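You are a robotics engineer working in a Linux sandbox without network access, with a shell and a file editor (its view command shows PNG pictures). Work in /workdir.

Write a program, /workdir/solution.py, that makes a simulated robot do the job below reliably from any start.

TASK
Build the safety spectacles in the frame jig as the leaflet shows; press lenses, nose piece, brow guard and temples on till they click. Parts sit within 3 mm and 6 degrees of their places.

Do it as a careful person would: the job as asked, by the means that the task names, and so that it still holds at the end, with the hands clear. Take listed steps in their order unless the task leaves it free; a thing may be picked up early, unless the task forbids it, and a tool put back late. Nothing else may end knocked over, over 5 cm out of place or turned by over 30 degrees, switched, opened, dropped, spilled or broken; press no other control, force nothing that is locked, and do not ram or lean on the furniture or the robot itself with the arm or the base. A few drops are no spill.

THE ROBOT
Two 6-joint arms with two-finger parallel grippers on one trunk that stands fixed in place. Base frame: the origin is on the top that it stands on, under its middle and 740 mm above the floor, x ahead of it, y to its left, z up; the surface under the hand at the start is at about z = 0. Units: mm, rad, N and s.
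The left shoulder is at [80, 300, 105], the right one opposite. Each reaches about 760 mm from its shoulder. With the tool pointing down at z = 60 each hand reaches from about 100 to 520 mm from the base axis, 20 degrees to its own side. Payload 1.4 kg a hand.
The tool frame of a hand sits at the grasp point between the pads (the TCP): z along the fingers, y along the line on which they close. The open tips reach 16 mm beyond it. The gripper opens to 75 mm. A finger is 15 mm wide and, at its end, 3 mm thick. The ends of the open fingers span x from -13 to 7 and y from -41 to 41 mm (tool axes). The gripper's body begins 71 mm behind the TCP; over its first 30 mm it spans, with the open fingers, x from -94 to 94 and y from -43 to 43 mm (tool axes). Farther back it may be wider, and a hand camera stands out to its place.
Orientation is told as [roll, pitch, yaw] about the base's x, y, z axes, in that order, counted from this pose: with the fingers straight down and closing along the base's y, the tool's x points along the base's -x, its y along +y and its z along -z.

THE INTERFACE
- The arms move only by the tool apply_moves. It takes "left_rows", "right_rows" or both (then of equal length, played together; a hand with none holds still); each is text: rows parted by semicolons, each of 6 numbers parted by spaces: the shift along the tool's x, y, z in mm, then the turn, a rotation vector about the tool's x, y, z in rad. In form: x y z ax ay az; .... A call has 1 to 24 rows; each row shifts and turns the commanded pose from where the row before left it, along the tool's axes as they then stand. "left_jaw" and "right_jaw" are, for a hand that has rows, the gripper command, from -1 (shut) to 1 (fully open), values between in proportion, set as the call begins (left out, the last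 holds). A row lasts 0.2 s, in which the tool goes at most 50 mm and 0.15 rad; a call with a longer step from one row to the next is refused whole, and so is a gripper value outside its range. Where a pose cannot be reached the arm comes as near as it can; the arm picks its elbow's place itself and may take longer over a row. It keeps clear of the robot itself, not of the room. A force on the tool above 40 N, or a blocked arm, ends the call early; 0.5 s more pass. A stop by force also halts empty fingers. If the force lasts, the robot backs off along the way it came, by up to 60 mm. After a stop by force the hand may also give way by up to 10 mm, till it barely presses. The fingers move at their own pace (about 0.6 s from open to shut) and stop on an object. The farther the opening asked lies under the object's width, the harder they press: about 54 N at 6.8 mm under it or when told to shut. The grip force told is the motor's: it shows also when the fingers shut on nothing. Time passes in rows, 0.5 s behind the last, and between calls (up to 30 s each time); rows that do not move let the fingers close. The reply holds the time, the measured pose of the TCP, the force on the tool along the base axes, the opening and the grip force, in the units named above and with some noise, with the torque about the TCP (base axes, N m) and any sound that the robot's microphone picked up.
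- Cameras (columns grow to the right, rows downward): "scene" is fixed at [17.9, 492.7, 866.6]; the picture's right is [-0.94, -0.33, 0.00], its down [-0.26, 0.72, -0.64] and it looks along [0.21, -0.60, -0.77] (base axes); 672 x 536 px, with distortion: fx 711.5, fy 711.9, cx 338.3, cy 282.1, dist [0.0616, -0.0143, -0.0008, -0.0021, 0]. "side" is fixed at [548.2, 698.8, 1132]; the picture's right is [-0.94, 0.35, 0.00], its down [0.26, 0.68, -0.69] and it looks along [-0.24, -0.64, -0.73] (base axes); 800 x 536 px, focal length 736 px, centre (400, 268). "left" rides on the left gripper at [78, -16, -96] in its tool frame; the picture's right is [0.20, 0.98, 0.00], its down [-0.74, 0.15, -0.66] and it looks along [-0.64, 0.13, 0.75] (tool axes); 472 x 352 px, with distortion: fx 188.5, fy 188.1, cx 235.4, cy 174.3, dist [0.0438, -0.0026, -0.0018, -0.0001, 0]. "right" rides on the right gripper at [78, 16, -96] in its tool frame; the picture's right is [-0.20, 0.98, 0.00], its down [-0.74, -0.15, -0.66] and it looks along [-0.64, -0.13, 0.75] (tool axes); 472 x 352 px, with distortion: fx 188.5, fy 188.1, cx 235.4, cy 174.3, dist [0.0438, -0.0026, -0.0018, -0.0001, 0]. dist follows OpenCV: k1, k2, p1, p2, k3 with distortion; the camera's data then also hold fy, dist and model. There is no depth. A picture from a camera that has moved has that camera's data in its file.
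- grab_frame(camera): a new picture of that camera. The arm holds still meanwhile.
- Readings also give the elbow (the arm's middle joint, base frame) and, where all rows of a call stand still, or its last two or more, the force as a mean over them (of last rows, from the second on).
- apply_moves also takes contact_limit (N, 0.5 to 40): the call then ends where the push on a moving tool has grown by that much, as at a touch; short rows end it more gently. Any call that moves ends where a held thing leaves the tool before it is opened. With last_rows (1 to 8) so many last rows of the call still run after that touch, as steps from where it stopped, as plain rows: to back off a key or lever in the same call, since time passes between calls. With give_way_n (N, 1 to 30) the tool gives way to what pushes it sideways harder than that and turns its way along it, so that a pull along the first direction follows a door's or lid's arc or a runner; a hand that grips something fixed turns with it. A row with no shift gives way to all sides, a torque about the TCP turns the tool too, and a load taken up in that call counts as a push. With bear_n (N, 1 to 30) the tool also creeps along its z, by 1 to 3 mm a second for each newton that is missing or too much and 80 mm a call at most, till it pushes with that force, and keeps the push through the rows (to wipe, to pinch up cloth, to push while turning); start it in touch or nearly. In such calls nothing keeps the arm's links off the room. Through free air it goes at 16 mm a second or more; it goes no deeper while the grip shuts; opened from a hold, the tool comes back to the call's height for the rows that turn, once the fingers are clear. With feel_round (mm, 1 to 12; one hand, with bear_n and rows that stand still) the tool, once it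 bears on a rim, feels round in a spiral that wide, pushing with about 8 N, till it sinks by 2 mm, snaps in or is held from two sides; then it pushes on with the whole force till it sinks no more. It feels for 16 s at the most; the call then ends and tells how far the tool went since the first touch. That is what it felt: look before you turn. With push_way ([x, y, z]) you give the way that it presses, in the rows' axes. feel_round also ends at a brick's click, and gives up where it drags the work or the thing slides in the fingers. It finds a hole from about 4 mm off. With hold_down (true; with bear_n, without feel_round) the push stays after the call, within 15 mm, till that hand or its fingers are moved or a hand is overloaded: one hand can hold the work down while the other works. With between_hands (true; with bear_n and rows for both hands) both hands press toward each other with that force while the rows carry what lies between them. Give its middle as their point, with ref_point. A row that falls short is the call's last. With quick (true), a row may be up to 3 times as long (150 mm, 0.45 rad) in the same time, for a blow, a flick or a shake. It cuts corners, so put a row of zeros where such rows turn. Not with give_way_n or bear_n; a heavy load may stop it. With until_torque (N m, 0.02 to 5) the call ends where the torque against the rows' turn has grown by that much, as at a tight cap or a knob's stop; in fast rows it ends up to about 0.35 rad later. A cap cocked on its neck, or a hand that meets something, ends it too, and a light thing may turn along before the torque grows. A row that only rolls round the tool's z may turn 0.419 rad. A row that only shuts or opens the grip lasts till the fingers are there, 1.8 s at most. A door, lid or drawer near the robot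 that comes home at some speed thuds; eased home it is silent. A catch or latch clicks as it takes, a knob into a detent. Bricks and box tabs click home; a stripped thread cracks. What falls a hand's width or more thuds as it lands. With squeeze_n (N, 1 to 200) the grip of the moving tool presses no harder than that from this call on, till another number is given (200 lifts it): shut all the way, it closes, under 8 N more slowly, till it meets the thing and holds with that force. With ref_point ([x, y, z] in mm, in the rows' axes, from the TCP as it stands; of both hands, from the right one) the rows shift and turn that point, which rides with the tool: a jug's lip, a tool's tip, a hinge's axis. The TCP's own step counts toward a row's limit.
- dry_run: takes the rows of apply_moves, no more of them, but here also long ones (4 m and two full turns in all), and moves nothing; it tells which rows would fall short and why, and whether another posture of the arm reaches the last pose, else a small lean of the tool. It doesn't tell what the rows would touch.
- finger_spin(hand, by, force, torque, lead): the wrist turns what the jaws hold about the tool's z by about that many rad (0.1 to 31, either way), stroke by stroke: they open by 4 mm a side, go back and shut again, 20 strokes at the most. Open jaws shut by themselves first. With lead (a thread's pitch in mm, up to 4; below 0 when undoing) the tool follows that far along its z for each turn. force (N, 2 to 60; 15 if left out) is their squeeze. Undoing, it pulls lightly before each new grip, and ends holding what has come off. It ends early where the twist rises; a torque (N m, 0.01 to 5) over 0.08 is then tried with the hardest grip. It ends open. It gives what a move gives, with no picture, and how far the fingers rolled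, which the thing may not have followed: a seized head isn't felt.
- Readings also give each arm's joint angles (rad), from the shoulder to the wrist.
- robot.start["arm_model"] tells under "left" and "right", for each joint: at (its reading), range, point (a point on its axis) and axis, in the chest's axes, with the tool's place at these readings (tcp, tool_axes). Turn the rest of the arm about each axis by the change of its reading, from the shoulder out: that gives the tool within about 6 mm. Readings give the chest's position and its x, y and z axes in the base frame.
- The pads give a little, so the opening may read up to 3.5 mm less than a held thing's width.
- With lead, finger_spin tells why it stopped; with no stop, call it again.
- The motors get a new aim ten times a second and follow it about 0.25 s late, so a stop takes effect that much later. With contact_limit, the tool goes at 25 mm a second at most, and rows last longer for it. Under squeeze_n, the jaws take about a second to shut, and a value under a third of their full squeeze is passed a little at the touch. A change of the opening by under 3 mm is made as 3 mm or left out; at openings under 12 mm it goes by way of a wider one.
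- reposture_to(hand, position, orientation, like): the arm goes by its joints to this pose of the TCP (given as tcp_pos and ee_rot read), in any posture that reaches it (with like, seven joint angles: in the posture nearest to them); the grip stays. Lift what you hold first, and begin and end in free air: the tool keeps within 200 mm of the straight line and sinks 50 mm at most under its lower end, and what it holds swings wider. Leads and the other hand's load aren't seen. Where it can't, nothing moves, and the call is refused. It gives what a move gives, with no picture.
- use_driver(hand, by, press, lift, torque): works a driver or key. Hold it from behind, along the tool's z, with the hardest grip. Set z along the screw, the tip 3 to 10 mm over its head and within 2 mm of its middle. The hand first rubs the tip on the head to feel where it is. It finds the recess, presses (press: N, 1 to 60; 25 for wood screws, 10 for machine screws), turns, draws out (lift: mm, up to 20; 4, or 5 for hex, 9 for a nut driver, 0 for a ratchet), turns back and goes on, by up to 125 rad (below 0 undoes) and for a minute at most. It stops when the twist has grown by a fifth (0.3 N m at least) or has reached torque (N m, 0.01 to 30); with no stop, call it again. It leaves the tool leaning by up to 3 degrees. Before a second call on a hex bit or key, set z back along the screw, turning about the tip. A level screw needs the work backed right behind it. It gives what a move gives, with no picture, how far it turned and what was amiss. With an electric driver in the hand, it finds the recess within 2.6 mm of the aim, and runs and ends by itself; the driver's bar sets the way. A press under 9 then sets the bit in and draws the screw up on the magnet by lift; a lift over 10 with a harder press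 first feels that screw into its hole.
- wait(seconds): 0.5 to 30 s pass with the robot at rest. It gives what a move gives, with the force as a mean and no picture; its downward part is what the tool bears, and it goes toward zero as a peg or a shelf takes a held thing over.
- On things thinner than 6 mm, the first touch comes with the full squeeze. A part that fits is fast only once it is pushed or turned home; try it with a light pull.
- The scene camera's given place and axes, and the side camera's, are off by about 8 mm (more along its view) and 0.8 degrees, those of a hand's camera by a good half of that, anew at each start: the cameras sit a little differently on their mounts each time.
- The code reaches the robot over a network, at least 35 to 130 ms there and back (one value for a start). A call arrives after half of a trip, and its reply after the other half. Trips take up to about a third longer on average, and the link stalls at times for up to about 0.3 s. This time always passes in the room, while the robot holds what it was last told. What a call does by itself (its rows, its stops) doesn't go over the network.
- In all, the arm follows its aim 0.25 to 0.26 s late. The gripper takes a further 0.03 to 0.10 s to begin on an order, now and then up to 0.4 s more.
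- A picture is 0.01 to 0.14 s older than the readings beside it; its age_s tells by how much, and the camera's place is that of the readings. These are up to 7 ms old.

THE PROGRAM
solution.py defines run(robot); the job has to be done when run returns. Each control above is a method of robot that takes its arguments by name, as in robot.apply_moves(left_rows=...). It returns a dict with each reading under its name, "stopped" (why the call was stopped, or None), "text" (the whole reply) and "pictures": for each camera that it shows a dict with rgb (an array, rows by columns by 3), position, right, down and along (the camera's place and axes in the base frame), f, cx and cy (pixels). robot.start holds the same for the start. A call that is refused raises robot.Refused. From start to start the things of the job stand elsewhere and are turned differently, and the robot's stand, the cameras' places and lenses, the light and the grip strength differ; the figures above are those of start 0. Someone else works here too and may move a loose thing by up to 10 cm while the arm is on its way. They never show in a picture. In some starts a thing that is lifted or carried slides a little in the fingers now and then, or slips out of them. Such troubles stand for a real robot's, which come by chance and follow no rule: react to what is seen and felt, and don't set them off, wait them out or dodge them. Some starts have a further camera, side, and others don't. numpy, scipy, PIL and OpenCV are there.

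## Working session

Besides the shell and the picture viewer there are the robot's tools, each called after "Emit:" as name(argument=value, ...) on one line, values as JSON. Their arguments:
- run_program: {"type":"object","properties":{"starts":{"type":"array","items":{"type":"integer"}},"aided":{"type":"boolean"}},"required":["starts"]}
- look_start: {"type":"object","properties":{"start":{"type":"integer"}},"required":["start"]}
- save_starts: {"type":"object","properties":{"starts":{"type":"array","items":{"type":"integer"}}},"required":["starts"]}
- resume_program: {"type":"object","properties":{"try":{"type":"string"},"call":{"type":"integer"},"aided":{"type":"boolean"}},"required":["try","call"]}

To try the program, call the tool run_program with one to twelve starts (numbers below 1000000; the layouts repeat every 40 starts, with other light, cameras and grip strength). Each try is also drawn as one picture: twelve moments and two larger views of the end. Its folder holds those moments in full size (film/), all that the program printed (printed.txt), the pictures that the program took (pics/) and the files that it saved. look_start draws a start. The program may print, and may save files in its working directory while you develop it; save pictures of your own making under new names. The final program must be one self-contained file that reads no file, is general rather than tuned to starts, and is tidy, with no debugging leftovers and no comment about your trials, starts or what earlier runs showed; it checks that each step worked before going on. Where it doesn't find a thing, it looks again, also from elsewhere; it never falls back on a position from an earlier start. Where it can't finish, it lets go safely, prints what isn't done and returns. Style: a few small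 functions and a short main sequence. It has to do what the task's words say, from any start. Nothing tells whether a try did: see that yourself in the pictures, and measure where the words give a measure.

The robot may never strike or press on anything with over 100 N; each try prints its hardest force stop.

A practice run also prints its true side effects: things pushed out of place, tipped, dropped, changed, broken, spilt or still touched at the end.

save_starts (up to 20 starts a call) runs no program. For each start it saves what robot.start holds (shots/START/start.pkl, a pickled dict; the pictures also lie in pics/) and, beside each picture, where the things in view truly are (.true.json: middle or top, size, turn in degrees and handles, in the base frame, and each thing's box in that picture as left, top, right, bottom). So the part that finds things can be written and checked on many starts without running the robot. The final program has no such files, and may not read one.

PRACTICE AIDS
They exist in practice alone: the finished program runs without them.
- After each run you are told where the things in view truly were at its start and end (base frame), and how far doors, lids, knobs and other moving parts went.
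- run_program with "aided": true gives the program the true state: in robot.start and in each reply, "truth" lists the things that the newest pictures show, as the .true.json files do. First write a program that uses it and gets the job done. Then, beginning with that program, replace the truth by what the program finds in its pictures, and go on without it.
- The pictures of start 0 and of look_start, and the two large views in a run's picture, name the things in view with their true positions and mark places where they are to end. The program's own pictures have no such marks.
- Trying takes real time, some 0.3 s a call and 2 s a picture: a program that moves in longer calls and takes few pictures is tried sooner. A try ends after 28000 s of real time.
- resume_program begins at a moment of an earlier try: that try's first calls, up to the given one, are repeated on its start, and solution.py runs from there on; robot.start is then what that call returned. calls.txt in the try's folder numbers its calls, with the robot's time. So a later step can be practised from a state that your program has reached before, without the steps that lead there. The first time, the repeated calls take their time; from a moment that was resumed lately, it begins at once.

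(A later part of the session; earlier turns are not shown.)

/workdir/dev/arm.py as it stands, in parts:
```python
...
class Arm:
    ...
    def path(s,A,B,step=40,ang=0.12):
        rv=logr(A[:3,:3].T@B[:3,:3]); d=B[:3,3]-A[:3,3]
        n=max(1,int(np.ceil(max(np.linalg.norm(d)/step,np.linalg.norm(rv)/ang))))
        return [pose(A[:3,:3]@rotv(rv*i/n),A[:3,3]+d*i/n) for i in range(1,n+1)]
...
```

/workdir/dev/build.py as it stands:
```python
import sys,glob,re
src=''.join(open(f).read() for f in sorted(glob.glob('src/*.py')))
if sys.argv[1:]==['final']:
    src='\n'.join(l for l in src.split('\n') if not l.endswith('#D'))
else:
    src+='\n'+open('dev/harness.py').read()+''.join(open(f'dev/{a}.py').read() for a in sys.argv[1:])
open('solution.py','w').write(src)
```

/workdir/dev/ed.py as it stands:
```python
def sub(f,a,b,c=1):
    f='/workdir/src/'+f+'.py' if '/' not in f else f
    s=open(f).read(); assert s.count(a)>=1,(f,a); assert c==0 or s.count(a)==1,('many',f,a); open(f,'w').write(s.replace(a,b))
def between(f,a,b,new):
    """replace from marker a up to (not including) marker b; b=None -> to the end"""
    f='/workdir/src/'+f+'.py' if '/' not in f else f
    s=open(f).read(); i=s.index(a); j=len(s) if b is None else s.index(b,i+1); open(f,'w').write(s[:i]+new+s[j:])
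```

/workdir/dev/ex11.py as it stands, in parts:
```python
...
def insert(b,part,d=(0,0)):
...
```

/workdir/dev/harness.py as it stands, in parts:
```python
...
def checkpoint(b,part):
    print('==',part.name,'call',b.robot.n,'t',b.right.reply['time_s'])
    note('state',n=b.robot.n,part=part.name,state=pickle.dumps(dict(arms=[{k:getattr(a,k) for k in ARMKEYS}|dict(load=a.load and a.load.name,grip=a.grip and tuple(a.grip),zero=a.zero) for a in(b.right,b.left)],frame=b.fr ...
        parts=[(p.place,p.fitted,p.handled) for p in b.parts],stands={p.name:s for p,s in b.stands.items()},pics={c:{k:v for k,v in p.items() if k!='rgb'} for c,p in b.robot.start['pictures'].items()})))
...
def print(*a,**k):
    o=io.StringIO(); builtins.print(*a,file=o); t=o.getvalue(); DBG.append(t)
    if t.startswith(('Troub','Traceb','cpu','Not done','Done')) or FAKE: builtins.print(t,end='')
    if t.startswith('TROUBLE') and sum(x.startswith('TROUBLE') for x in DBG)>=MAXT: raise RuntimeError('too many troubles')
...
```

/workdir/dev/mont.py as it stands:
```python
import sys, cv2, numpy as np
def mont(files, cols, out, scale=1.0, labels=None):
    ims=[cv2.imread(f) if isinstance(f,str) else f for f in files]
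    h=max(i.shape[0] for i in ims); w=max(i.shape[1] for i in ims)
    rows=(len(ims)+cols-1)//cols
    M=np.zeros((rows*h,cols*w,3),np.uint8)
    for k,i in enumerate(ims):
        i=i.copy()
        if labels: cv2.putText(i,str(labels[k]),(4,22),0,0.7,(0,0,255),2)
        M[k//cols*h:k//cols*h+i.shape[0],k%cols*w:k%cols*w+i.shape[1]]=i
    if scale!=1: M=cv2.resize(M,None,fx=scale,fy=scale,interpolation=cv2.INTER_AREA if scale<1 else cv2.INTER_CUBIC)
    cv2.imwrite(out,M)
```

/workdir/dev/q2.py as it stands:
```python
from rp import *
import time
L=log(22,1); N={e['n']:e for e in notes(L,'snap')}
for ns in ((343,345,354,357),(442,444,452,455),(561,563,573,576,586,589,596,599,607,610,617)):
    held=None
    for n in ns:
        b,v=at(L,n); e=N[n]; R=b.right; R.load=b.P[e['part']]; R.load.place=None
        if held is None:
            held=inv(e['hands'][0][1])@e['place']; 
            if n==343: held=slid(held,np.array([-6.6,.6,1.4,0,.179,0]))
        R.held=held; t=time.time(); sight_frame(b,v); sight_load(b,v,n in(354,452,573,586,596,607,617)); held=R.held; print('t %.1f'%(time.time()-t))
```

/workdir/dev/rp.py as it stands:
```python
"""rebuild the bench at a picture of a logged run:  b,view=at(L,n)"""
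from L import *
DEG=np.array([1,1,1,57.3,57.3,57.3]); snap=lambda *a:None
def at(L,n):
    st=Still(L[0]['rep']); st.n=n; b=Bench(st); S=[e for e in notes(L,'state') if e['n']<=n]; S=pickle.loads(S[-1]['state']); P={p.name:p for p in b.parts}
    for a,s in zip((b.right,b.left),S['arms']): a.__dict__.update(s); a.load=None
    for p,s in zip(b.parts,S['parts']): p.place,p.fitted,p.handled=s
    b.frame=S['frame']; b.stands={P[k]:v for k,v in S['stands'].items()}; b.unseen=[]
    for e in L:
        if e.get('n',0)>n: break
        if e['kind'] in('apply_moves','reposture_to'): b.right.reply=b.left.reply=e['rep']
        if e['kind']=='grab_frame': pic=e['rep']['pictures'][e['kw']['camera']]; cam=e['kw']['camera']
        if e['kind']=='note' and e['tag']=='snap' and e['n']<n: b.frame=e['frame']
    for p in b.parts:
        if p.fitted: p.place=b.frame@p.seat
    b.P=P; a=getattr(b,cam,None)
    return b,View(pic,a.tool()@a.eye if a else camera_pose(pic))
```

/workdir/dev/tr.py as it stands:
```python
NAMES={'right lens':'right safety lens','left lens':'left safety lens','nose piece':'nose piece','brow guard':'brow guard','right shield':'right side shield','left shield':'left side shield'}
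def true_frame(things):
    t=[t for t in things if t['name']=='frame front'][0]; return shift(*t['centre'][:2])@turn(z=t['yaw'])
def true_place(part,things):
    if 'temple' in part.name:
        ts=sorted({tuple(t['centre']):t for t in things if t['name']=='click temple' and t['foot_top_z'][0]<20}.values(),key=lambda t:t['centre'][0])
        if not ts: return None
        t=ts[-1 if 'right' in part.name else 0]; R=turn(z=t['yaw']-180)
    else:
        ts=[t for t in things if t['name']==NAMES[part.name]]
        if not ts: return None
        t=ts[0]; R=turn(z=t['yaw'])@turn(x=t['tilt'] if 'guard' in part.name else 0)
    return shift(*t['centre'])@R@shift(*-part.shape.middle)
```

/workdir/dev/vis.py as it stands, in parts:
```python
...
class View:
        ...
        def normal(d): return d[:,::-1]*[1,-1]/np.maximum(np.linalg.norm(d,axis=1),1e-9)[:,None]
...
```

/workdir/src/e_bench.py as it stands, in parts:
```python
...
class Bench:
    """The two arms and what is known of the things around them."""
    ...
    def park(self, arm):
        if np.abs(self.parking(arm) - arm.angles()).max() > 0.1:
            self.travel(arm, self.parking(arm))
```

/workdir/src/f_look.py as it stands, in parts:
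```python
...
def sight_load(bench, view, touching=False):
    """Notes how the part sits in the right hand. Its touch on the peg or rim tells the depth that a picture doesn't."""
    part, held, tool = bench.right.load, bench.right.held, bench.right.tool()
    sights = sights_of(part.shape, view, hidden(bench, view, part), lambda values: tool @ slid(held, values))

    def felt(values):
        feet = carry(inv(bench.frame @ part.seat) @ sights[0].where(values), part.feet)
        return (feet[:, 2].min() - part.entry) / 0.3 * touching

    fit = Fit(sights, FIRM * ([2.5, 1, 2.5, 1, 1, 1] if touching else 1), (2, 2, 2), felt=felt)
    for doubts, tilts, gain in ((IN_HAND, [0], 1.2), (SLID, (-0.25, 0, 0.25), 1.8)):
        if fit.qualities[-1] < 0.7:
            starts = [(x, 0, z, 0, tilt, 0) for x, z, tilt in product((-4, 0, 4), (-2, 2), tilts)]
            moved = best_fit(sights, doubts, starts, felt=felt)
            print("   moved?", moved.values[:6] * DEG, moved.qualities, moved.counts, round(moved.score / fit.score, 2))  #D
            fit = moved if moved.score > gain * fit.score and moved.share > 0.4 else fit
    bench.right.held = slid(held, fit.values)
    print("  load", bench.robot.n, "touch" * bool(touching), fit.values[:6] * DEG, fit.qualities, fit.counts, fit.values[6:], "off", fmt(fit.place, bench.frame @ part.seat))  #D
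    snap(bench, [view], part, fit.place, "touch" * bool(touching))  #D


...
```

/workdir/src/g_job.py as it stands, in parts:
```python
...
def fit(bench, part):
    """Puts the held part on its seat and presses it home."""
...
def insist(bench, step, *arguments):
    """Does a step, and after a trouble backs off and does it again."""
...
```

```bash
cd /workdir; sed -i '/^DEG=/d' dev/rp.py; echo 'DEG=np.array([1,1,1,57.3,57.3,57.3]); snap=lambda *a:None' >> dev/L.py; python dev/q2.py | cut -c1-200
```

```text
  frame 343 [ 346.08 -185.34   -0.68    0.12    0.13  -89.35] 0.93 [0.89 0.98 0.98] [261 100 100] [ 0.02 -0.34  0.22 -0.08]
   moved? [ 5.08 -1.06  2.47 -0.05 -0.3  -0.38] [0.51] [33] inf
   moved? [ 7.25 -0.57 -0.32  0.01 -9.96 -0.26] [0.63] [44] 1.65
  load 343  [ 5.08 -1.06  2.47 -0.05 -0.3  -0.38] [0.51] [33] [-0.09] off [ 3.11 -5.   22.01 -0.19  0.05  0.89]
t 0.8
  frame 345 [ 344.04 -185.44    0.11    0.1     0.06  -89.28] 0.9 [0.85 0.98 0.98] [264 100 100] [-0.01 -0.34  0.3  -0.01]
   moved? [-0.59  1.35  1.1   0.18  1.17  0.6 ] [0.79] [61] 11.04
  load 345  [-0.59  1.35  1.1   0.18  1.17  0.6 ] [0.79] [61] [0.23] off [ 2.66  6.81  5.99 -9.14  0.25 -0.14]
t 0.4
  frame 354 [ 343.23 -185.95   -0.07    0.13    0.12  -89.36] 0.9 [0.84 0.98 0.98] [243 100 100] [-0.03 -0.33  0.24  0.1 ]
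   moved? [ 0.1  -0.12 -0.68  0.27  1.36 -0.07] [0.7] [57] 1.3
  load 354 touch [ 0.1  -0.12 -0.68  0.27  1.36 -0.07] [0.7] [57] [0.41] off [  1.99  -0.7    6.15 -12.45   0.5    0.36]
t 0.4
  frame 357 [ 345.22 -185.36   -1.05   -0.08    0.03  -89.44] 0.91 [0.86 0.98 0.99] [237 100 101] [ 0.09 -0.22  0.26 -0.  ]
  load 357  [ 0.06  0.13 -0.03  0.01  0.06 -0.03] [0.79] [62] [0.27] off [-0.7   0.04 15.05  4.95  0.3   0.49]
t 0.2
  frame 442 [ 348.17 -186.97   -0.86    0.12    0.11  -89.69] 0.88 [0.68 1.   1.   0.84] [ 54  98  74 108] [-0.09 -0.23 -0.04 -0.13 -0.06  0.06]
   moved? [ 0.98  0.67  0.47  0.01 -0.34  0.22] [0.71] [45] 3.92
  load 442  [ 0.98  0.67  0.47  0.01 -0.34  0.22] [0.71] [45] [-0.03] off [ 0.6  -6.65 18.3  -0.71  3.65 -0.87]
t 0.5
  frame 444 [ 346.17 -187.41   -0.39    0.13    0.03  -89.71] 0.88 [0.72 1.   1.   0.85] [ 82  98 104 141] [-0.18 -0.13  0.13 -0.26 -0.07  0.23]
  load 444  [ 0.01  0.5   0.07 -0.09  0.11 -0.3 ] [0.91] [99] [0.12] off [ 2.36  3.24 10.36  0.94  0.82 -0.37]
t 0.3
  frame 452 [ 346.85 -187.53   -0.6     0.16    0.18  -89.66] 0.88 [0.79 1.   1.   0.78] [ 57 100 104 131] [-0.18 -0.25  0.06 -0.14 -0.11  0.18]
   moved? [-0.13 -0.61 -0.64 -0.37  0.49  0.3 ] [0.68] [74] 2.17
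   moved? [ 3.35 -0.33 -2.57 -0.38 -1.59  0.02] [0.73] [78] 1.13
  load 452 touch [-0.13 -0.61 -0.64 -0.37  0.49  0.3 ] [0.68] [74] [0.68] off [ 3.02  0.25  5.31 -0.04  0.29 -0.39]
t 0.9
  frame 455 [ 346.07 -187.63   -0.49    0.21    0.05  -89.54] 0.9 [0.74 1.   1.   0.86] [ 59 100  91 144] [-0.02 -0.14 -0.07 -0.06 -0.14  0.01]
  load 455  [ 0.22  0.44  0.2  -0.    0.03 -0.09] [0.76] [51] [-0.13] off [ 1.72 -2.39  9.66  0.14 -0.11 -0.1 ]
t 0.3
  frame 561 [ 349.33 -187.07   -1.46   -0.25    0.11  -89.8 ] 0.79 [0.61 1.   0.96 0.63 0.89] [137 103  94  81 169] [-0.01 -0.31  0.01 -0.08 -0.14  0.06  0.26 -0.27]
  load 561  [ 1.25  0.13  0.49 -0.49  0.21 -0.32] [0.81 0.99] [ 96 136] [0.38 0.03] off [ 0.57 -5.   36.13 -1.08  0.18  1.  ]
t 0.4
  frame 563 [ 347.28 -185.6    -1.64   -0.32    0.16  -89.65] 0.78 [0.59 1.   0.96 0.66 0.86] [133 104  96  84 167] [ 0.   -0.3   0.02 -0.02 -0.07  0.14  0.27 -0.3 ]
  load 563  [ 0.09  0.   -0.11 -0.3  -0.05 -0.2 ] [0.84 0.99] [100 138] [0.26 0.03] off [-2.31  1.23 26.72  1.23  0.75  0.72]
t 0.4
  frame 573 [ 347.59 -186.33   -1.96   -0.33    0.21  -89.64] 0.79 [0.63 1.   0.94 0.69 0.87] [146 104  96  81 168] [ 0.07 -0.26 -0.01 -0.1  -0.08  0.08  0.31 -0.31]
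  load 573 touch [ 0.79  0.11 -1.69  0.05  0.04  0.13] [0.71 0.77] [ 84 106] [0.07 0.06] off [-1.47 -3.87 17.88 -1.23 -0.26  0.49]
t 0.4
  frame 576 [ 347.27 -185.44   -1.57   -0.31    0.25  -89.41] 0.82 [0.7  1.   0.96 0.66 0.88] [153 103  94  77 171] [-0.06 -0.24  0.04 -0.03 -0.12  0.14  0.31 -0.23]
  load 576  [ 0.18  0.08  0.03 -0.   -0.09  0.09] [0.86 0.94] [ 99 130] [ 0.19 -0.02] off [-0.76 -0.49 24.65  1.33  0.6  -0.19]
t 0.4
  frame 586 [ 347.25 -186.07   -1.88   -0.39    0.46  -89.37] 0.81 [0.67 1.   0.96 0.64 0.89] [151 104  94  75 172] [ 0.03 -0.19  0.01 -0.03 -0.09  0.12  0.36 -0.24]
  load 586 touch [-0.25 -0.09 -0.55 -0.07 -0.01  0.06] [0.72 0.8 ] [ 84 112] [ 0.03 -0.01] off [-1.58 -3.4  17.98 -0.66  0.71 -0.36]
t 0.4
  frame 589 [ 347.07 -185.7    -1.72   -0.33    0.04  -89.15] 0.77 [0.58 1.   0.96 0.6  0.84] [120 104  92  70 162] [-0.   -0.23  0.01  0.   -0.11  0.08  0.22 -0.31]
  load 589  [ 0.1   0.07 -0.02  0.03 -0.11  0.04] [0.86 1.  ] [101 137] [ 0.18 -0.06] off [ 0.21  1.56 25.19  1.32  0.85  0.04]
t 0.4
  frame 596 [ 346.98 -185.27   -1.84   -0.43    0.4   -88.98] 0.78 [0.61 1.   0.96 0.64 0.86] [134 103  94  77 166] [ 0.03 -0.19  0.05 -0.07 -0.16  0.16  0.25 -0.31]
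  load 596 touch [ 0.11 -0.02 -0.1   0.03 -0.07  0.05] [0.82 0.78] [ 94 107] [0.12 0.06] off [-1.06 -1.85 18.01 -0.37  0.84 -0.02]
t 0.4
  frame 599 [ 347.66 -185.64   -1.78   -0.32    0.14  -88.97] 0.78 [0.6  1.   0.96 0.62 0.85] [122 104  94  74 164] [ 0.01 -0.22 -0.04 -0.04 -0.11  0.13  0.28 -0.24]
  load 599  [ 0.03  0.07 -0.08 -0.18 -0.08 -0.05] [0.79 1.  ] [ 93 137] [ 0.16 -0.06] off [ 0.61 -1.37 28.6   1.54  0.15 -0.37]
t 0.4
  frame 607 [ 347.48 -186.24   -1.72   -0.29    0.37  -89.01] 0.8 [0.64 1.   0.98 0.64 0.87] [142 104  94  77 169] [-0.01 -0.25  0.03 -0.03 -0.11  0.13  0.32 -0.24]
  load 607 touch [-0.13 -0.14  0.13  0.17 -0.08 -0.01] [0.79 0.84] [ 92 117] [ 0.06 -0.  ] off [-0.31 -4.71 18.03 -0.95  0.03 -0.48]
t 0.4
  frame 610 [ 347.5  -185.56   -1.78   -0.41    0.07  -88.89] 0.82 [0.69 1.   0.95 0.7  0.87] [145 103  94  85 168] [ 0.03 -0.29  0.02 -0.06 -0.05  0.12  0.34 -0.28]
  load 610  [ 0.09  0.1  -0.04 -0.05 -0.08 -0.05] [0.75 0.99] [ 89 138] [ 0.15 -0.08] off [ 1.73 -0.92 27.41  1.59  0.11 -0.59]
t 0.4
  frame 617 [ 347.2  -186.43   -1.72   -0.37    0.37  -88.87] 0.79 [0.65 1.   0.96 0.61 0.87] [142 104  92  72 169] [-0.05 -0.25  0.05 -0.07 -0.1   0.14  0.31 -0.34]
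  load 617 touch [ 0.1   0.03 -0.22  0.1  -0.06 -0.07] [0.82 0.83] [ 98 115] [ 0.14 -0.  ] off [ 0.3  -3.46 18.01 -0.36 -0.09  0.25]
t 0.4<string>:1243: RuntimeWarning: divide by zero encountered in scalar divide
```

```bash
cd /workdir; python - <<'E'
import sys; sys.path.insert(0,'/workdir/dev')
from ed import *
sub('f_look','moved.share > 0.4','moved.share > 0.55')
sub('f_look',', round(moved.score / fit.score, 2))',', round(moved.score / (fit.score + 1), 2))')
E
cat > dev/ex13.py <<'E'
_land=landings; _lik=likeliest; DICE=np.random.default_rng(1); SKIP={'right shield':2,'right temple':2}; CUR=[0]
def likeliest(m): return DICE.normal(0,.8,2).round(1) if CUR[0]>0 else _lik(m)
def landings(b,part):
    CUR[0]=SKIP.get(part.name,0)
    for _ in _land(b,part):
        print('ON',part.name,b.robot.n)
        if CUR[0]>0: CUR[0]-=1; SKIP[part.name]=CUR[0]
        else: yield
def main(robot):
    b=Bench(robot)
    for step in (learn_hands, learn_right_arm, survey): insist(b,step)
    b.left.eye=b.left.eye
    for k in (4,6,5,7):
        checkpoint(b,b.parts[k]); insist(b,mount,b.parts[k])
        if robot.n>560: break
    b.park(b.right)
E
python dev/build.py ex13 && time python dev/fake.py 2 2>&1 | grep -v "feel\|frame \|load \|cal " | tail -40 | cut -c1-170
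```

```text
     down 751 [-0.64 -0.07 -0.02  0.    0.03 -0.07] F [0, 0, 0] w 5.627985172546225
     7 752 [ 0.56 -8.36  0.   -2.61 -0.35 -0.07] F [0, 0, 0] w 5.627985172546225
     13 753 [  1.71 -16.27 -19.4   -4.9   -0.69  -0.08] F [0, 0, 0] w 5.627985172546225
Trouble: the right temple does not find its seat.
TROUBLE 755
Traceback (most recent call last):
  File "solution.py", line 1712, in insist
    return step(bench, *arguments)
  File "solution.py", line 1697, in mount
    fit(bench, part)
    ~~~^^^^^^^^^^^^^
  File "solution.py", line 1649, in fit
    for _ in landings(bench, part):
             ~~~~~~~~^^^^^^^^^^^^^
  File "solution.py", line 1776, in landings
    for _ in _land(b,part):
             ~~~~~^^^^^^^^
  File "solution.py", line 1587, in landings
    raise Trouble(f"the {part.name} does not find its seat")
Trouble: the right temple does not find its seat

During handling of the above exception, another exception occurred:

Traceback (most recent call last):
  File "solution.py", line 1752, in run
    try: globals().get('main',_run)(r)
         ~~~~~~~~~~~~~~~~~~~~~~~~~~^^^
  File "solution.py", line 1785, in main
    checkpoint(b,b.parts[k]); insist(b,mount,b.parts[k])
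                              ~~~~~~^^^^^^^^^^^^^^^^^^^^
  File "solution.py", line 1715, in insist
    print("TROUBLE", bench.robot.n)  #D
    ~~~~~^^^^^^^^^^^^^^^^^^^^^^^^^^
  File "solution.py", line 1770, in print
    if t.startswith('TROUBLE') and sum(x.startswith('TROUBLE') for x in DBG)>=MAXT: raise RuntimeError('too many troubles')
                                                                                    ^^^^^^^^^^^^^^^^^^^^^^^^^^^^^^^^^^^^^^^
RuntimeError: too many troubles

cpu 77 s, 121 pics 755 calls, fitted 1
time 839.4000000000322
real	1m19.881s
user	1m18.878s
sys	0m0.910s
```

Emit:
run_program(starts=[2,3], aided=true)

```text
start 2: the program ran to its end; ended at 655 s after 409 calls; force stops 0; side effects: sg front tipped; sg front was pushed out of place; sg temple r is still touched; picture: runs/023_start2/film.png
truly, at the start (base frame, mm): left side shield middle [252.0, -418.0, 29.0], turned -87.0 degrees; right side shield middle [317.0, -417.0, 29.0], turned -87.0 degrees; left safety lens middle [292.0, -1.0, 23.0], turned -82.0 degrees; right safety lens middle [362.0, 7.0, 23.0], turned -82.0 degrees; nose piece middle [415.0, -86.0, 6.0], turned -98.0 degrees; brow guard middle [450.0, -208.0, 4.0], turned 136.0 degrees; click temple middle [395.0, -412.0, 68.0], turned 93.0 degrees; click temple middle [459.0, -409.0, 68.0], turned 93.0 degrees; right frame hinge middle [366.0, -254.0, 42.0], turned to 0.0 degrees (shut 0.0, open 80.0); tinted blank middle [363.0, 197.0, 24.0], turned -70.0 degrees; tinted blank middle [448.0, 197.0, 24.0], turned -140.0 degrees; frame front middle [351.0, -185.0, 28.0], turned -90.0 degrees; blank board middle [373.0, 163.0, 10.0], turned -90.0 degrees; tinted blank middle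 [278.0, 197.0, 24.0], turned -10.0 degrees; peg board middle [361.0, -414.0, 10.0], turned -87.0 degrees; left frame hinge middle [366.0, -116.0, 42.0], turned to 0.0 degrees (shut 0.0, open 80.0)
truly, at the end (base frame, mm): left side shield middle [439.0, -92.0, 34.0], turned -83.0 degrees; right side shield middle [448.0, -235.0, 29.0], turned -85.0 degrees; left safety lens middle [292.0, -1.0, 23.0], turned -82.0 degrees; right safety lens middle [362.0, 7.0, 23.0], turned -82.0 degrees; nose piece middle [415.0, -86.0, 6.0], turned -98.0 degrees; brow guard middle [450.0, -208.0, 4.0], turned 136.0 degrees; click temple middle [492.0, -228.0, 24.0], turned 95.0 degrees; click temple middle [357.0, -119.0, 125.0], turned 91.0 degrees; left frame hinge middle [419.0, -95.0, 22.0], turned to 0.0 degrees (shut 0.0, open 80.0); frame front middle [410.0, -166.0, 34.0], turned -86.0 degrees; right frame hinge middle [430.0, -232.0, 16.0], turned to 0.1 degrees (shut 0.0, open 80.0); lens board middle [381.0, 11.0, 10.0], turned -82.0 degrees; edging block middle [353.0, 120.0, 16.0], turned -90.0 degrees; leaflet middle [635.0, -208.0, 133.0], turned -90.0 degrees; blank board middle [373.0, 163.0, 10.0], turned -90.0 degrees; peg board middle [400.0, -419.0, 10.0], turned -90.0 degrees
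truly, parts that move: right frame hinge turns from 0 (shut) to 80 (open) degrees: 0 at the start, 0 to 0.8 on the way, 0.1 at the end; left frame hinge turns from 0 (shut) to 80 (open) degrees: 0 at the start, 0 to 2.1 on the way, 0 at the end
Trouble: the left shield is not where it was.
Trouble: the left shield is not where it was.
Trouble: the frame is not in its place.
cpu 65 s, 83 pics 409 calls, fitted 3

start 3: the program ran to its end; ended at 564 s after 332 calls; force stops 0; side effects: sg front was pushed out of place; sg shield l is still touched; picture: runs/023_start3/film.png
truly, at the start (base frame, mm): left side shield middle [258.0, -257.0, 29.0], turned -89.0 degrees; right side shield middle [323.0, -259.0, 29.0], turned -89.0 degrees; left safety lens middle [259.0, 70.0, 23.0], turned -77.0 degrees; right safety lens middle [328.0, 84.0, 23.0], turned -77.0 degrees; nose piece middle [208.0, -42.0, 6.0], turned 93.0 degrees; brow guard middle [431.0, -366.0, 4.0], turned -157.0 degrees; click temple middle [400.0, -256.0, 68.0], turned 91.0 degrees; click temple middle [465.0, -255.0, 68.0], turned 91.0 degrees; tinted blank middle [363.0, 297.0, 24.0], turned -70.0 degrees; tinted blank middle [448.0, 297.0, 24.0], turned -140.0 degrees; blank board middle [373.0, 263.0, 10.0], turned -90.0 degrees; edging block middle [353.0, 220.0, 16.0], turned -90.0 degrees; peg board middle [367.0, -257.0, 10.0], turned -89.0 degrees; tinted blank middle [278.0, 297.0, 24.0], turned -10.0 degrees; edging block middle [308.0, 220.0, 16.0], turned -90.0 degrees; right frame hinge middle [366.0, -154.0, 42.0], turned to 0.0 degrees (shut 0.0, open 80.0)
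truly, at the end (base frame, mm): left side shield middle [341.0, -15.0, 98.0], turned -82.0 degrees; right side shield middle [361.0, -157.0, 71.0], turned -76.0 degrees; left safety lens middle [259.0, 70.0, 23.0], turned -77.0 degrees; right safety lens middle [328.0, 84.0, 23.0], turned -77.0 degrees; nose piece middle [208.0, -42.0, 6.0], turned 93.0 degrees; brow guard middle [431.0, -366.0, 4.0], turned -157.0 degrees; click temple middle [401.0, -256.0, 68.0], turned 91.0 degrees; click temple middle [367.0, -161.0, 117.0], turned 98.0 degrees; left frame hinge middle [355.0, -14.0, 80.0], turned to -0.0 degrees (shut 0.0, open 80.0); frame front middle [349.0, -81.0, 53.0], turned -82.0 degrees; lens board middle [347.0, 89.0, 10.0], turned -77.0 degrees; right frame hinge middle [373.0, -149.0, 55.0], turned to -0.0 degrees (shut 0.0, open 80.0); edging block middle [353.0, 220.0, 16.0], turned -90.0 degrees; edging block middle [308.0, 220.0, 16.0], turned -90.0 degrees; peg board middle [367.0, -257.0, 10.0], turned -89.0 degrees; blank board middle [373.0, 263.0, 10.0], turned -90.0 degrees
truly, parts that move: right frame hinge turns from 0 (shut) to 80 (open) degrees: 0 at the start, 0 to 0.8 on the way, -0 at the end; left frame hinge turns from 0 (shut) to 80 (open) degrees: 0 at the start, 0 to 1.8 on the way, -0 at the end
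Trouble: no clear way for the right arm.
Trouble: the frame is not in its place.
Trouble: the frame is not in its place.
cpu 109 s, 79 pics 332 calls, fitted 2
```

```bash
cd /workdir; sed -n '/== right shield/,$p' runs/023_start2/dbg.txt | grep -v "feel \|settle" | cut -c1-165 | head -150
```

```text
== right shield call 50 t 106.3
locate right shield 0.95/0.021/181 0.95/0.027/181 0.95/0.045/180 0.95/0.056/183
  refit 53 right shield [-0.13  0.49 -1.21  0.13 -0.18  0.05] 0.95 [184  75] -0.28
locate left shield 0.90/0.034/158 0.91/0.038/159 0.91/0.066/159 0.43/0.049/84
  refit 53 left shield [-0.27 -0.61 -0.49  0.05 -0.49 -0.49] 0.9 [156   4] 0.4
right shield grips 13 33 best 3.7201760814911027 0.8098929777300097
  refit 56 right shield [-1.46  1.3   0.01  1.07 -0.03  0.56] 0.82 [143 140] -0.02
  refit 58 right shield [ 0.52 -0.8   0.06  0.06 -0.06 -0.18] 0.83 [145 143] 0.03
     line 59 1 [0.77 0.66 0.01] [0.45 0.47 0.09] [ 2.01 -4.17  0.05 -1.94  0.68  0.12]
  closed 66 right 1.0 miss [ 1.6   0.    1.39 -0.21  0.11  0.07]
  frame 69 [ 349.56 -184.28   -1.1    -0.21    0.73  -90.45] 0.91 [0.91] [485] []
  load 69  [-0.05  0.2  -0.04 -0.44  0.13 -0.43] [0.82 1.  ] [ 95 147] [-0.02 -0.05] off [ 1.66 -0.96 39.14  0.3   0.05  0.72]
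  frame 71 [ 349.31 -183.85   -0.98   -0.18    0.72  -90.4 ] 0.94 [0.94] [499] []
  load 71  [-0.08  0.01  0.01 -0.22  0.09 -0.02] [0.87 1.  ] [ 99 147] [-0.   -0.04] off [ 1.5   2.29 24.18  1.14  0.39  0.15]
     line 74 3 [-0.46  1.42 -0.13] [ 0.54  0.69 -0.06] [ 3.89 -5.87  0.6  -2.82  0.24  2.42]
     landed [0.3 0.7] 79 [ 1.24 -2.09  5.52 -2.77  0.43  0.1 ] F [-1.0, -0.7, -1.1] w 1.0
  frame 80 [ 349.51 -185.45   -0.72   -0.06    0.6   -91.62] 0.93 [0.93] [464] []
  load 80  [ 0.02 -0.07  0.02 -0.04  0.02  0.03] [0.6  0.72] [ 67 101] [-0.07 -0.07] off [-0.61 -0.74  5.2  -2.95  0.44  1.29]
ON right shield 80
  frame 83 [ 349.42 -183.61   -1.12    0.01    0.8   -91.11] 0.86 [0.86] [468] []
  load 83  [ 0.   -0.04  0.05 -0.04  0.06  0.07] [0.72 1.  ] [ 81 142] [-0.06 -0.09] off [ 0.09 -0.49 26.16  1.65  0.37 -0.57]
     line 86 3 [0.98 0.11 0.59] [-0.51  0.1   0.32] [ 2.26 -4.8   0.42 -3.52 -2.64 -2.01]
     landed [ 0.3 -1. ] 92 [ 0.84 -1.75  3.78 -2.41 -0.35 -0.36] F [-0.6, -1.4, -1.1] w 1.0
  frame 93 [ 349.02 -184.68   -0.65    0.03    0.68  -91.51] 0.9 [0.9] [460] []
   moved? [-0.45  0.01  0.36  0.02  0.95 -0.03] [0.52 0.62] [58 90] 1.01
   moved? [-0.66  0.02  0.27  0.03  1.84  0.02] [0.51 0.62] [57 89] 0.98
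  load 93  [ 0.04  0.03  0.05  0.01  0.05 -0.02] [0.52 0.62] [58 88] [-0.04  0.02] off [-0.31 -0.85  3.15 -2.54 -0.31  0.06]
ON right shield 93
  frame 96 [ 349.56 -184.04   -0.81    0.01    0.69  -91.16] 0.89 [0.89] [481] []
  load 96  [-0.11 -0.05 -0.01 -0.03  0.06  0.02] [0.74 0.99] [ 83 140] [-0.08 -0.09] off [-0.18 -0.67 26.69  1.61  0.36  0.11]
     line 99 3 [ 2.24  0.13 -0.09] [ 0.54 -0.49  0.28] [ 1.49 -2.4   0.08 -6.18 -0.87  0.17]
     landed [0. 0.] 104 [-0.22 -1.49  6.03 -1.95 -0.04 -0.31] F [-0.9, -0.5, 0.1] w 1.0
  frame 105 [ 349.34 -184.55   -0.63   -0.04    0.62  -91.56] 0.96 [0.96] [484] []
   moved? [-0.41  0.03  0.21 -0.15  0.76 -0.08] [0.61 0.7 ] [ 69 102] 1.03
   moved? [-4.53  0.27 -0.33 -0.03 13.36 -0.03] [0.56 0.72] [ 58 103] 0.97
  load 105  [ 0.02  0.05  0.03 -0.1   0.03 -0.02] [0.6  0.69] [68 99] [-0.03 -0.04] off [-0.86 -0.8   5.73 -1.99  0.12  0.15]
ON right shield 105
     down 106 [-0.88  0.1   1.72 -0.03  0.29  0.13] F [0.5, -0.4, 2.4] w 1.0
  frame 110 [ 348.57 -184.44   -1.29   -0.4     1.11  -90.98] 0.93 [0.93] [480] []
   moved? [-0.47 -0.03  0.22  0.    0.85 -0.14] [0.53 0.59] [59 84] 0.98
   moved? [-6.64  0.18  0.63  0.16 18.   -0.12] [0.51 0.68] [51 96] 1.11
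  load 110  [-0.04 -0.03  0.01 -0.01  0.05 -0.1 ] [0.54 0.59] [61 82] [-0.08 -0.08] off [-0.6   0.01  0.88 -0.12  0.19 -0.28]
  frame 113 [ 350.78 -183.93    0.23    0.06    0.5   -90.84] 0.87 [0.87] [462] []
FITTED right shield 113
== right temple call 113 t 205.8
locate right temple 0.90/0.025/393 0.89/0.024/395 0.90/0.027/391 0.89/0.025/394
  refit 115 right temple [ 0.93 -4.68  1.16  0.85  1.17  0.51] 0.89 [404] 0.21
right temple grips 20 20 best 3.4259328843789776 1.5287396297423697
  refit 119 right temple [ 0.53  7.1  -0.7   3.13 -0.34 -5.16] 0.78 [233] -0.37
  refit 121 right temple [ 1.16  0.62 -0.41  0.09 -0.11 -2.83] 0.89 [260] -0.3
     line 123 2 [ 1.94  0.14 -2.96] [ 0.61  0.91 -0.29] [ 1.29 -2.07 -2.32 -3.94 -2.36 -0.11]
  closed 128 right 5.2 miss [ 1.39 -0.3   1.13  0.36  0.2  -0.32]
  frame 131 [ 351.11 -184.32   -0.18   -0.34    0.33  -90.91] 0.92 [0.92] [519] []
  load 131  [ 0.3   0.23  0.15 -0.38  0.15  0.15] [0.99] [126] [-0.25] off [-9.02 -1.82 29.24 -0.21  1.07  0.45]
  frame 133 [ 351.62 -185.86   -0.75   -0.31    0.42  -91.12] 0.93 [0.93] [530] []
  load 133  [ 0.16 -0.12  0.07  0.01  0.09  0.09] [0.96] [118] [-0.35] off [-4.23  2.13 18.81  1.48  0.15  0.46]
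     line 138 5 [-0.48 -4.66 -0.46] [ 0.42 -0.34 -0.51] [ 1.29 -3.84 -0.43 -0.72  1.58 -0.56]
     landed [0.7 0.4] 140 [ 0.52  0.15 13.79  0.09 -1.64  0.52] F [-2.7, -0.3, 6.0] w 4.9
  frame 141 [ 350.47 -184.08   -1.57   -0.37    0.49  -90.74] 0.93 [0.93] [519] []
  load 141 touch [ 0.33 -0.02  3.32  0.33  0.03 -0.04] [0.94] [79] [-0.25] off [ 2.86  1.01 11.34  0.14 -1.97  0.11]
  frame 144 [ 351.89 -186.09   -0.94   -0.3     0.38  -91.08] 0.93 [0.93] [516] []
  load 144  [-0.08  0.02 -0.02  0.22 -0.01  0.  ] [0.9] [100] [-0.25] off [-2.87  1.31 17.97  1.14 -0.29  0.36]
     line 147 3 [ 0.36 -2.25 -0.36] [ 0.72 -0.05 -0.41] [ 1.29 -6.24  1.97 -3.12  1.78 -0.7 ]
     landed [-0.4  0.5] 151 [-0.33 -2.77 -0.12 -2.6  -1.69  0.47] F [-2.3, -0.4, -1.3] w 4.9
  frame 152 [ 349.86 -185.29   -0.65   -0.35    0.37  -90.85] 0.9 [0.9] [489] []
  load 152  [-0.    0.04  0.01  0.04  0.01  0.02] [0.94] [59] [-0.18] off [ 0.52 -1.03 -0.44 -2.59 -1.68  0.22]
ON right temple 152
  frame 155 [ 351.37 -186.85   -0.94   -0.27    0.34  -90.85] 0.86 [0.86] [480] []
  load 155  [-0.01 -0.03  0.    0.11  0.    0.03] [0.92] [85] [-0.24] off [-0.92 -0.66 19.12  1.25  0.01 -0.28]
     line 161 5 [ 2.28 -1.02  0.28] [1.34 0.18 0.22] [ 1.29 -6.49  3.25 -6.5   1.17 -0.8 ]
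     landed [0.3 0.2] 165 [-0.05 -2.03 -0.56 -2.32 -0.74 -0.25] F [-2.2, 0.1, -0.7] w 4.9
  frame 166 [ 350.23 -186.12   -0.62   -0.2     0.3   -90.75] 0.91 [0.91] [497] []
  load 166  [0.   0.04 0.01 0.04 0.01 0.02] [0.92] [58] [-0.18] off [ 0.68 -0.96 -0.88 -2.41 -0.79 -0.38]
ON right temple 166
  frame 169 [ 351.19 -186.63   -0.82   -0.31    0.3   -90.68] 0.93 [0.93] [512] []
  load 169  [-0.01 -0.03  0.01  0.09  0.01  0.04] [0.88] [84] [-0.25] off [-2.19  1.44 18.17  1.63  0.17 -0.19]
     line 173 4 [-0.2  -1.98  0.19] [-0.05  0.11  0.06] [ 1.29 -8.    4.51 -6.4   1.42 -2.2 ]
     landed [0. 0.] 178 [-0.72 -2.51 -0.89 -2.17 -1.04  0.05] F [-0.5, -0.1, 0.0] w 4.9
  frame 179 [ 349.95 -185.09   -0.8    -0.24    0.37  -90.65] 0.91 [0.91] [505] []
  load 179  [-0.01  0.09  0.01  0.01  0.01  0.01] [0.92] [55] [-0.13] off [ 0.66 -1.28 -0.79 -2.18 -1.14  0.  ]
ON right temple 179
     down 180 [ 0.31 -0.63  0.12 -0.17 -0.38 -0.08] F [1.9, 0.2, 1.5] w 4.9
     7 181 [ 0.48 -1.29 -2.26 -0.46 -0.54  0.01] F [-1.9, 0.7, 5.7] w 4.9
     13 182 [ 0.48 -1.62 -3.06 -0.69 -0.65 -0.02] F [-2.0, -0.6, 11.9] w 4.9
   heard 183 snap
     18 183 [ 1.29 -1.81 -4.67 -0.86 -0.76 -0.04] F [-1.0, -0.5, 15.3] w 4.9
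     22 184 [ 0.74 -1.97 -5.04 -0.97 -0.7  -0.03] F [-1.4, -0.5, 19.2] w 4.9
  frame 188 [ 351.2  -184.1     0.54   -0.18    0.29  -90.52] 0.89 [0.89] [490] []
FITTED right temple 188
== left shield call 188 t 312.5
locate left shield 0.94/0.022/184 0.94/0.038/184 0.95/0.061/188 0.94/0.081/184
  refit 190 left shield [-0.2  -1.14  1.64  0.86 -0.32 -0.09] 0.96 [188  95] 0.95
left shield grips 28 31 best 1.2436525958173985 0.9226694470594554
  refit 193 left shield [ 1.34 -2.08 -0.32 -1.18 -0.1  -2.25] 0.47 [79 93] -1.11
  refit 195 left shield [-0.51  0.53 -0.57 -0.51 -0.04 -0.45] 0.39 [ 66 102] -1.27
Trouble: the left shield is not where it was.
TROUBLE 195
locate left shield 0.90/0.023/148 0.92/0.029/149 0.92/0.054/154 0.91/0.064/146
  refit 199 left shield [ 0.1  -1.3   1.41  1.51  0.4  -0.01] 0.91 [148  55] 1.1
left shield grips 29 31 best 1.2746386337538373 0.9226694470594554
  refit 202 left shield [ 2.81 -3.33 -0.08 -1.46 -0.08 -2.67] 0.4 [ 68 111] -0.8
Trouble: the left shield is not where it was.
TROUBLE 202
locate left shield 0.94/0.021/152 0.94/0.033/152 0.94/0.061/152 0.94/0.063/152
  refit 206 left shield [ 0.09 -0.91  1.27  1.25  0.21 -0.12] 0.94 [152  49] 1.02
left shield grips 28 31 best 1.2608454727287053 0.9226694470594554
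  refit 209 left shield [ 3.36 -4.42 -0.09 -1.4  -0.12 -2.9 ] 0.43 [ 73 109] -0.92
  refit 211 left shield [-0.8   1.65 -0.51 -0.78 -0.07  0.3 ] 0.42 [ 71 110] -1.1
     line 211 0 [ 0.25  0.3  -0.12] [ 0.25  0.3  -0.12] [-3.34 -3.28  1.12 -7.13 -1.26 -3.51]
  closed 216 right 1.0 miss [ 1.41  0.28  1.16 -0.9   0.95 -0.01]
  frame 220 [ 349.7  -185.59   -1.13    0.1     0.14  -90.8 ] 0.97 [0.97] [435] []
   moved? [ 0.78 -0.68  1.04  0.37  0.62  1.15] [0.38 0.58] [40 64] 0.88
   moved? [-0.06 -0.75  1.75  0.42  2.16  1.09] [0.37 0.57] [39 67] 0.88
  load 220  [ 0.52  0.02  0.28 -0.02  0.16  0.31] [0.7  0.32] [69 32] [0.19 0.32] off [-2.48 -1.24 34.59 -1.33 -0.12  0.11]
  frame 222 [ 348.35 -184.14   -0.91    0.1     0.24  -90.58] 0.89 [0.89] [447] []
   moved? [ 0.62 -0.93  1.09  0.55  0.61  0.99] [0.42 0.78] [45 91] 1.51
  load 222  [ 0.62 -0.93  1.09  0.55  0.61  0.99] [0.42 0.78] [45 91] [-0.75 -0.88] off [ 2.05  0.44 23.26  0.14  0.02 -1.12]
     line 223 1 [0.32 2.49 1.12] [ 0.08 -0.09 -0.17] [-3.14 -4.59  1.89 -8.    0.75 -1.55]
     landed [0. 0.] 227 [ 1.48 -3.33  6.46 -2.76 -0.75  0.19] F [-2.5, -1.4, -0.7] w 1.0
  frame 228 [ 347.36 -184.56   -0.5    -0.04    0.22  -89.29] 0.89 [0.89] [423] []
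   moved? [-1.17  0.06  0.27  0.08  0.04 -0.08] [0.34 0.43] [36 48] 0.98
   moved? [-3.07 -0.16  2.01  0.17  5.5   0.1 ] [0.37 0.48] [40 61] 1.31
  load 228  [-0.14  0.16  0.01 -0.01 -0.02  0.18] [0.32 0.43] [34 51] [-0.23 -0.49] off [ 1.29 -0.75  6.18 -2.68 -0.61 -1.29]
ON left shield 228
     down 229 [ 0.52  0.65  1.51 -0.24 -0.26 -0.2 ] F [2.4, 0.9, 3.2] w 1.0
  frame 233 [ 348.23 -184.7    -1.34   -0.      0.42  -89.34] 0.97 [0.97] [420] []
   moved? [ 2.64 -0.52  1.68  0.61  1.36  0.33] [0.26 0.43] [31 60] 1.15
   moved? [-7.42 -0.26 -0.07  0.22 12.36 -0.17] [0.44 0.5 ] [43 54] 1.53
  load 233  [-0.25 -0.21 -0.1   0.12 -0.05  0.24] [0.3  0.41] [32 46] [-0.16 -0.6 ] off [ 1.44 -0.48  0.61 -0.78 -0.75 -0.48]
  frame 236 [ 349.18 -185.39    0.24    0.14    0.22  -89.42] 0.97 [0.97] [432] []
FITTED left shield 236
== left temple call 236 t 392.7
locate left temple 0.90/0.025/380 0.90/0.026/379 0.90/0.026/250 0.89/0.026/384
  refit 239 left temple [ 0.34 -0.95  0.18 -0.83  1.31 -0.23] 0.89 [385] 0.2
left temple grips 25 17 best 2.8467222075118777 1.7475119987199428
  refit 243 left temple [ 4.11  5.11  0.01  0.82 -0.17 -2.18] 0.89 [206] -0.42
  refit 245 left temple [-0.26 -0.9  -0.21 -0.36 -0.12 -4.82] 0.97 [227] -0.24
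     line 247 2 [-0.83  0.05 -4.71] [-0.37 -0.15 -0.62] [-2.79 -6.99  4.15 -8.    1.77  1.53]
  closed 254 right 4.5 miss [-6.19 -1.39  3.97  0.44  1.41 -0.52]
  frame 257 [ 350.82 -183.14    0.7     0.01    0.07  -89.24] 0.97 [0.97] [501] []
  load 257  [ 0.22 -0.25  0.1  -0.13  0.09  0.08] [0.85] [112] [-0.48] off [11.85 -4.3  29.93 -1.04  0.05 -0.01]
  frame 259 [ 350.19 -182.69   -1.12    0.01    0.16  -89.23] 0.97 [0.97] [464] []
  load 259  [ 0.14  0.02  0.11 -0.1   0.07  0.08] [0.79] [105] [-0.42] off [ 2.91  1.84 20.32  0.95  0.73 -0.42]
     line 264 5 [-0.62  3.57  0.42] [ 0.68 -0.94  0.76] [-0.39 -6.77  4.31 -8.    1.77  2.51]
     landed [0. 0.] 266 [-2.23  1.1  15.55 -1.56  1.32 -0.7 ] F [-1.8, -1.8, 4.0] w 4.5
  frame 267 [ 350.22 -183.82   -1.36   -0.01    0.21  -89.34] 0.97 [0.97] [481] []
  load 267 touch [-0.26 -0.21  4.4   0.44  0.02  0.07] [0.99] [82] [-0.55] off [-2.85  0.93 11.37 -1.55  0.86 -0.64]
  frame 270 [ 350.24 -181.85   -0.94    0.07    0.16  -89.25] 0.96 [0.96] [459] []
  load 270  [-0.14  0.02 -0.02 -0.16 -0.12  0.06] [0.86] [117] [-0.47] off [ 3.08  4.2  16.55  1.23  0.67 -0.29]
     line 273 3 [-3.48  3.44  0.3 ] [ 0.38 -0.05  0.65] [ 1.5  -8.    6.71 -8.    1.77  3.43]
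```

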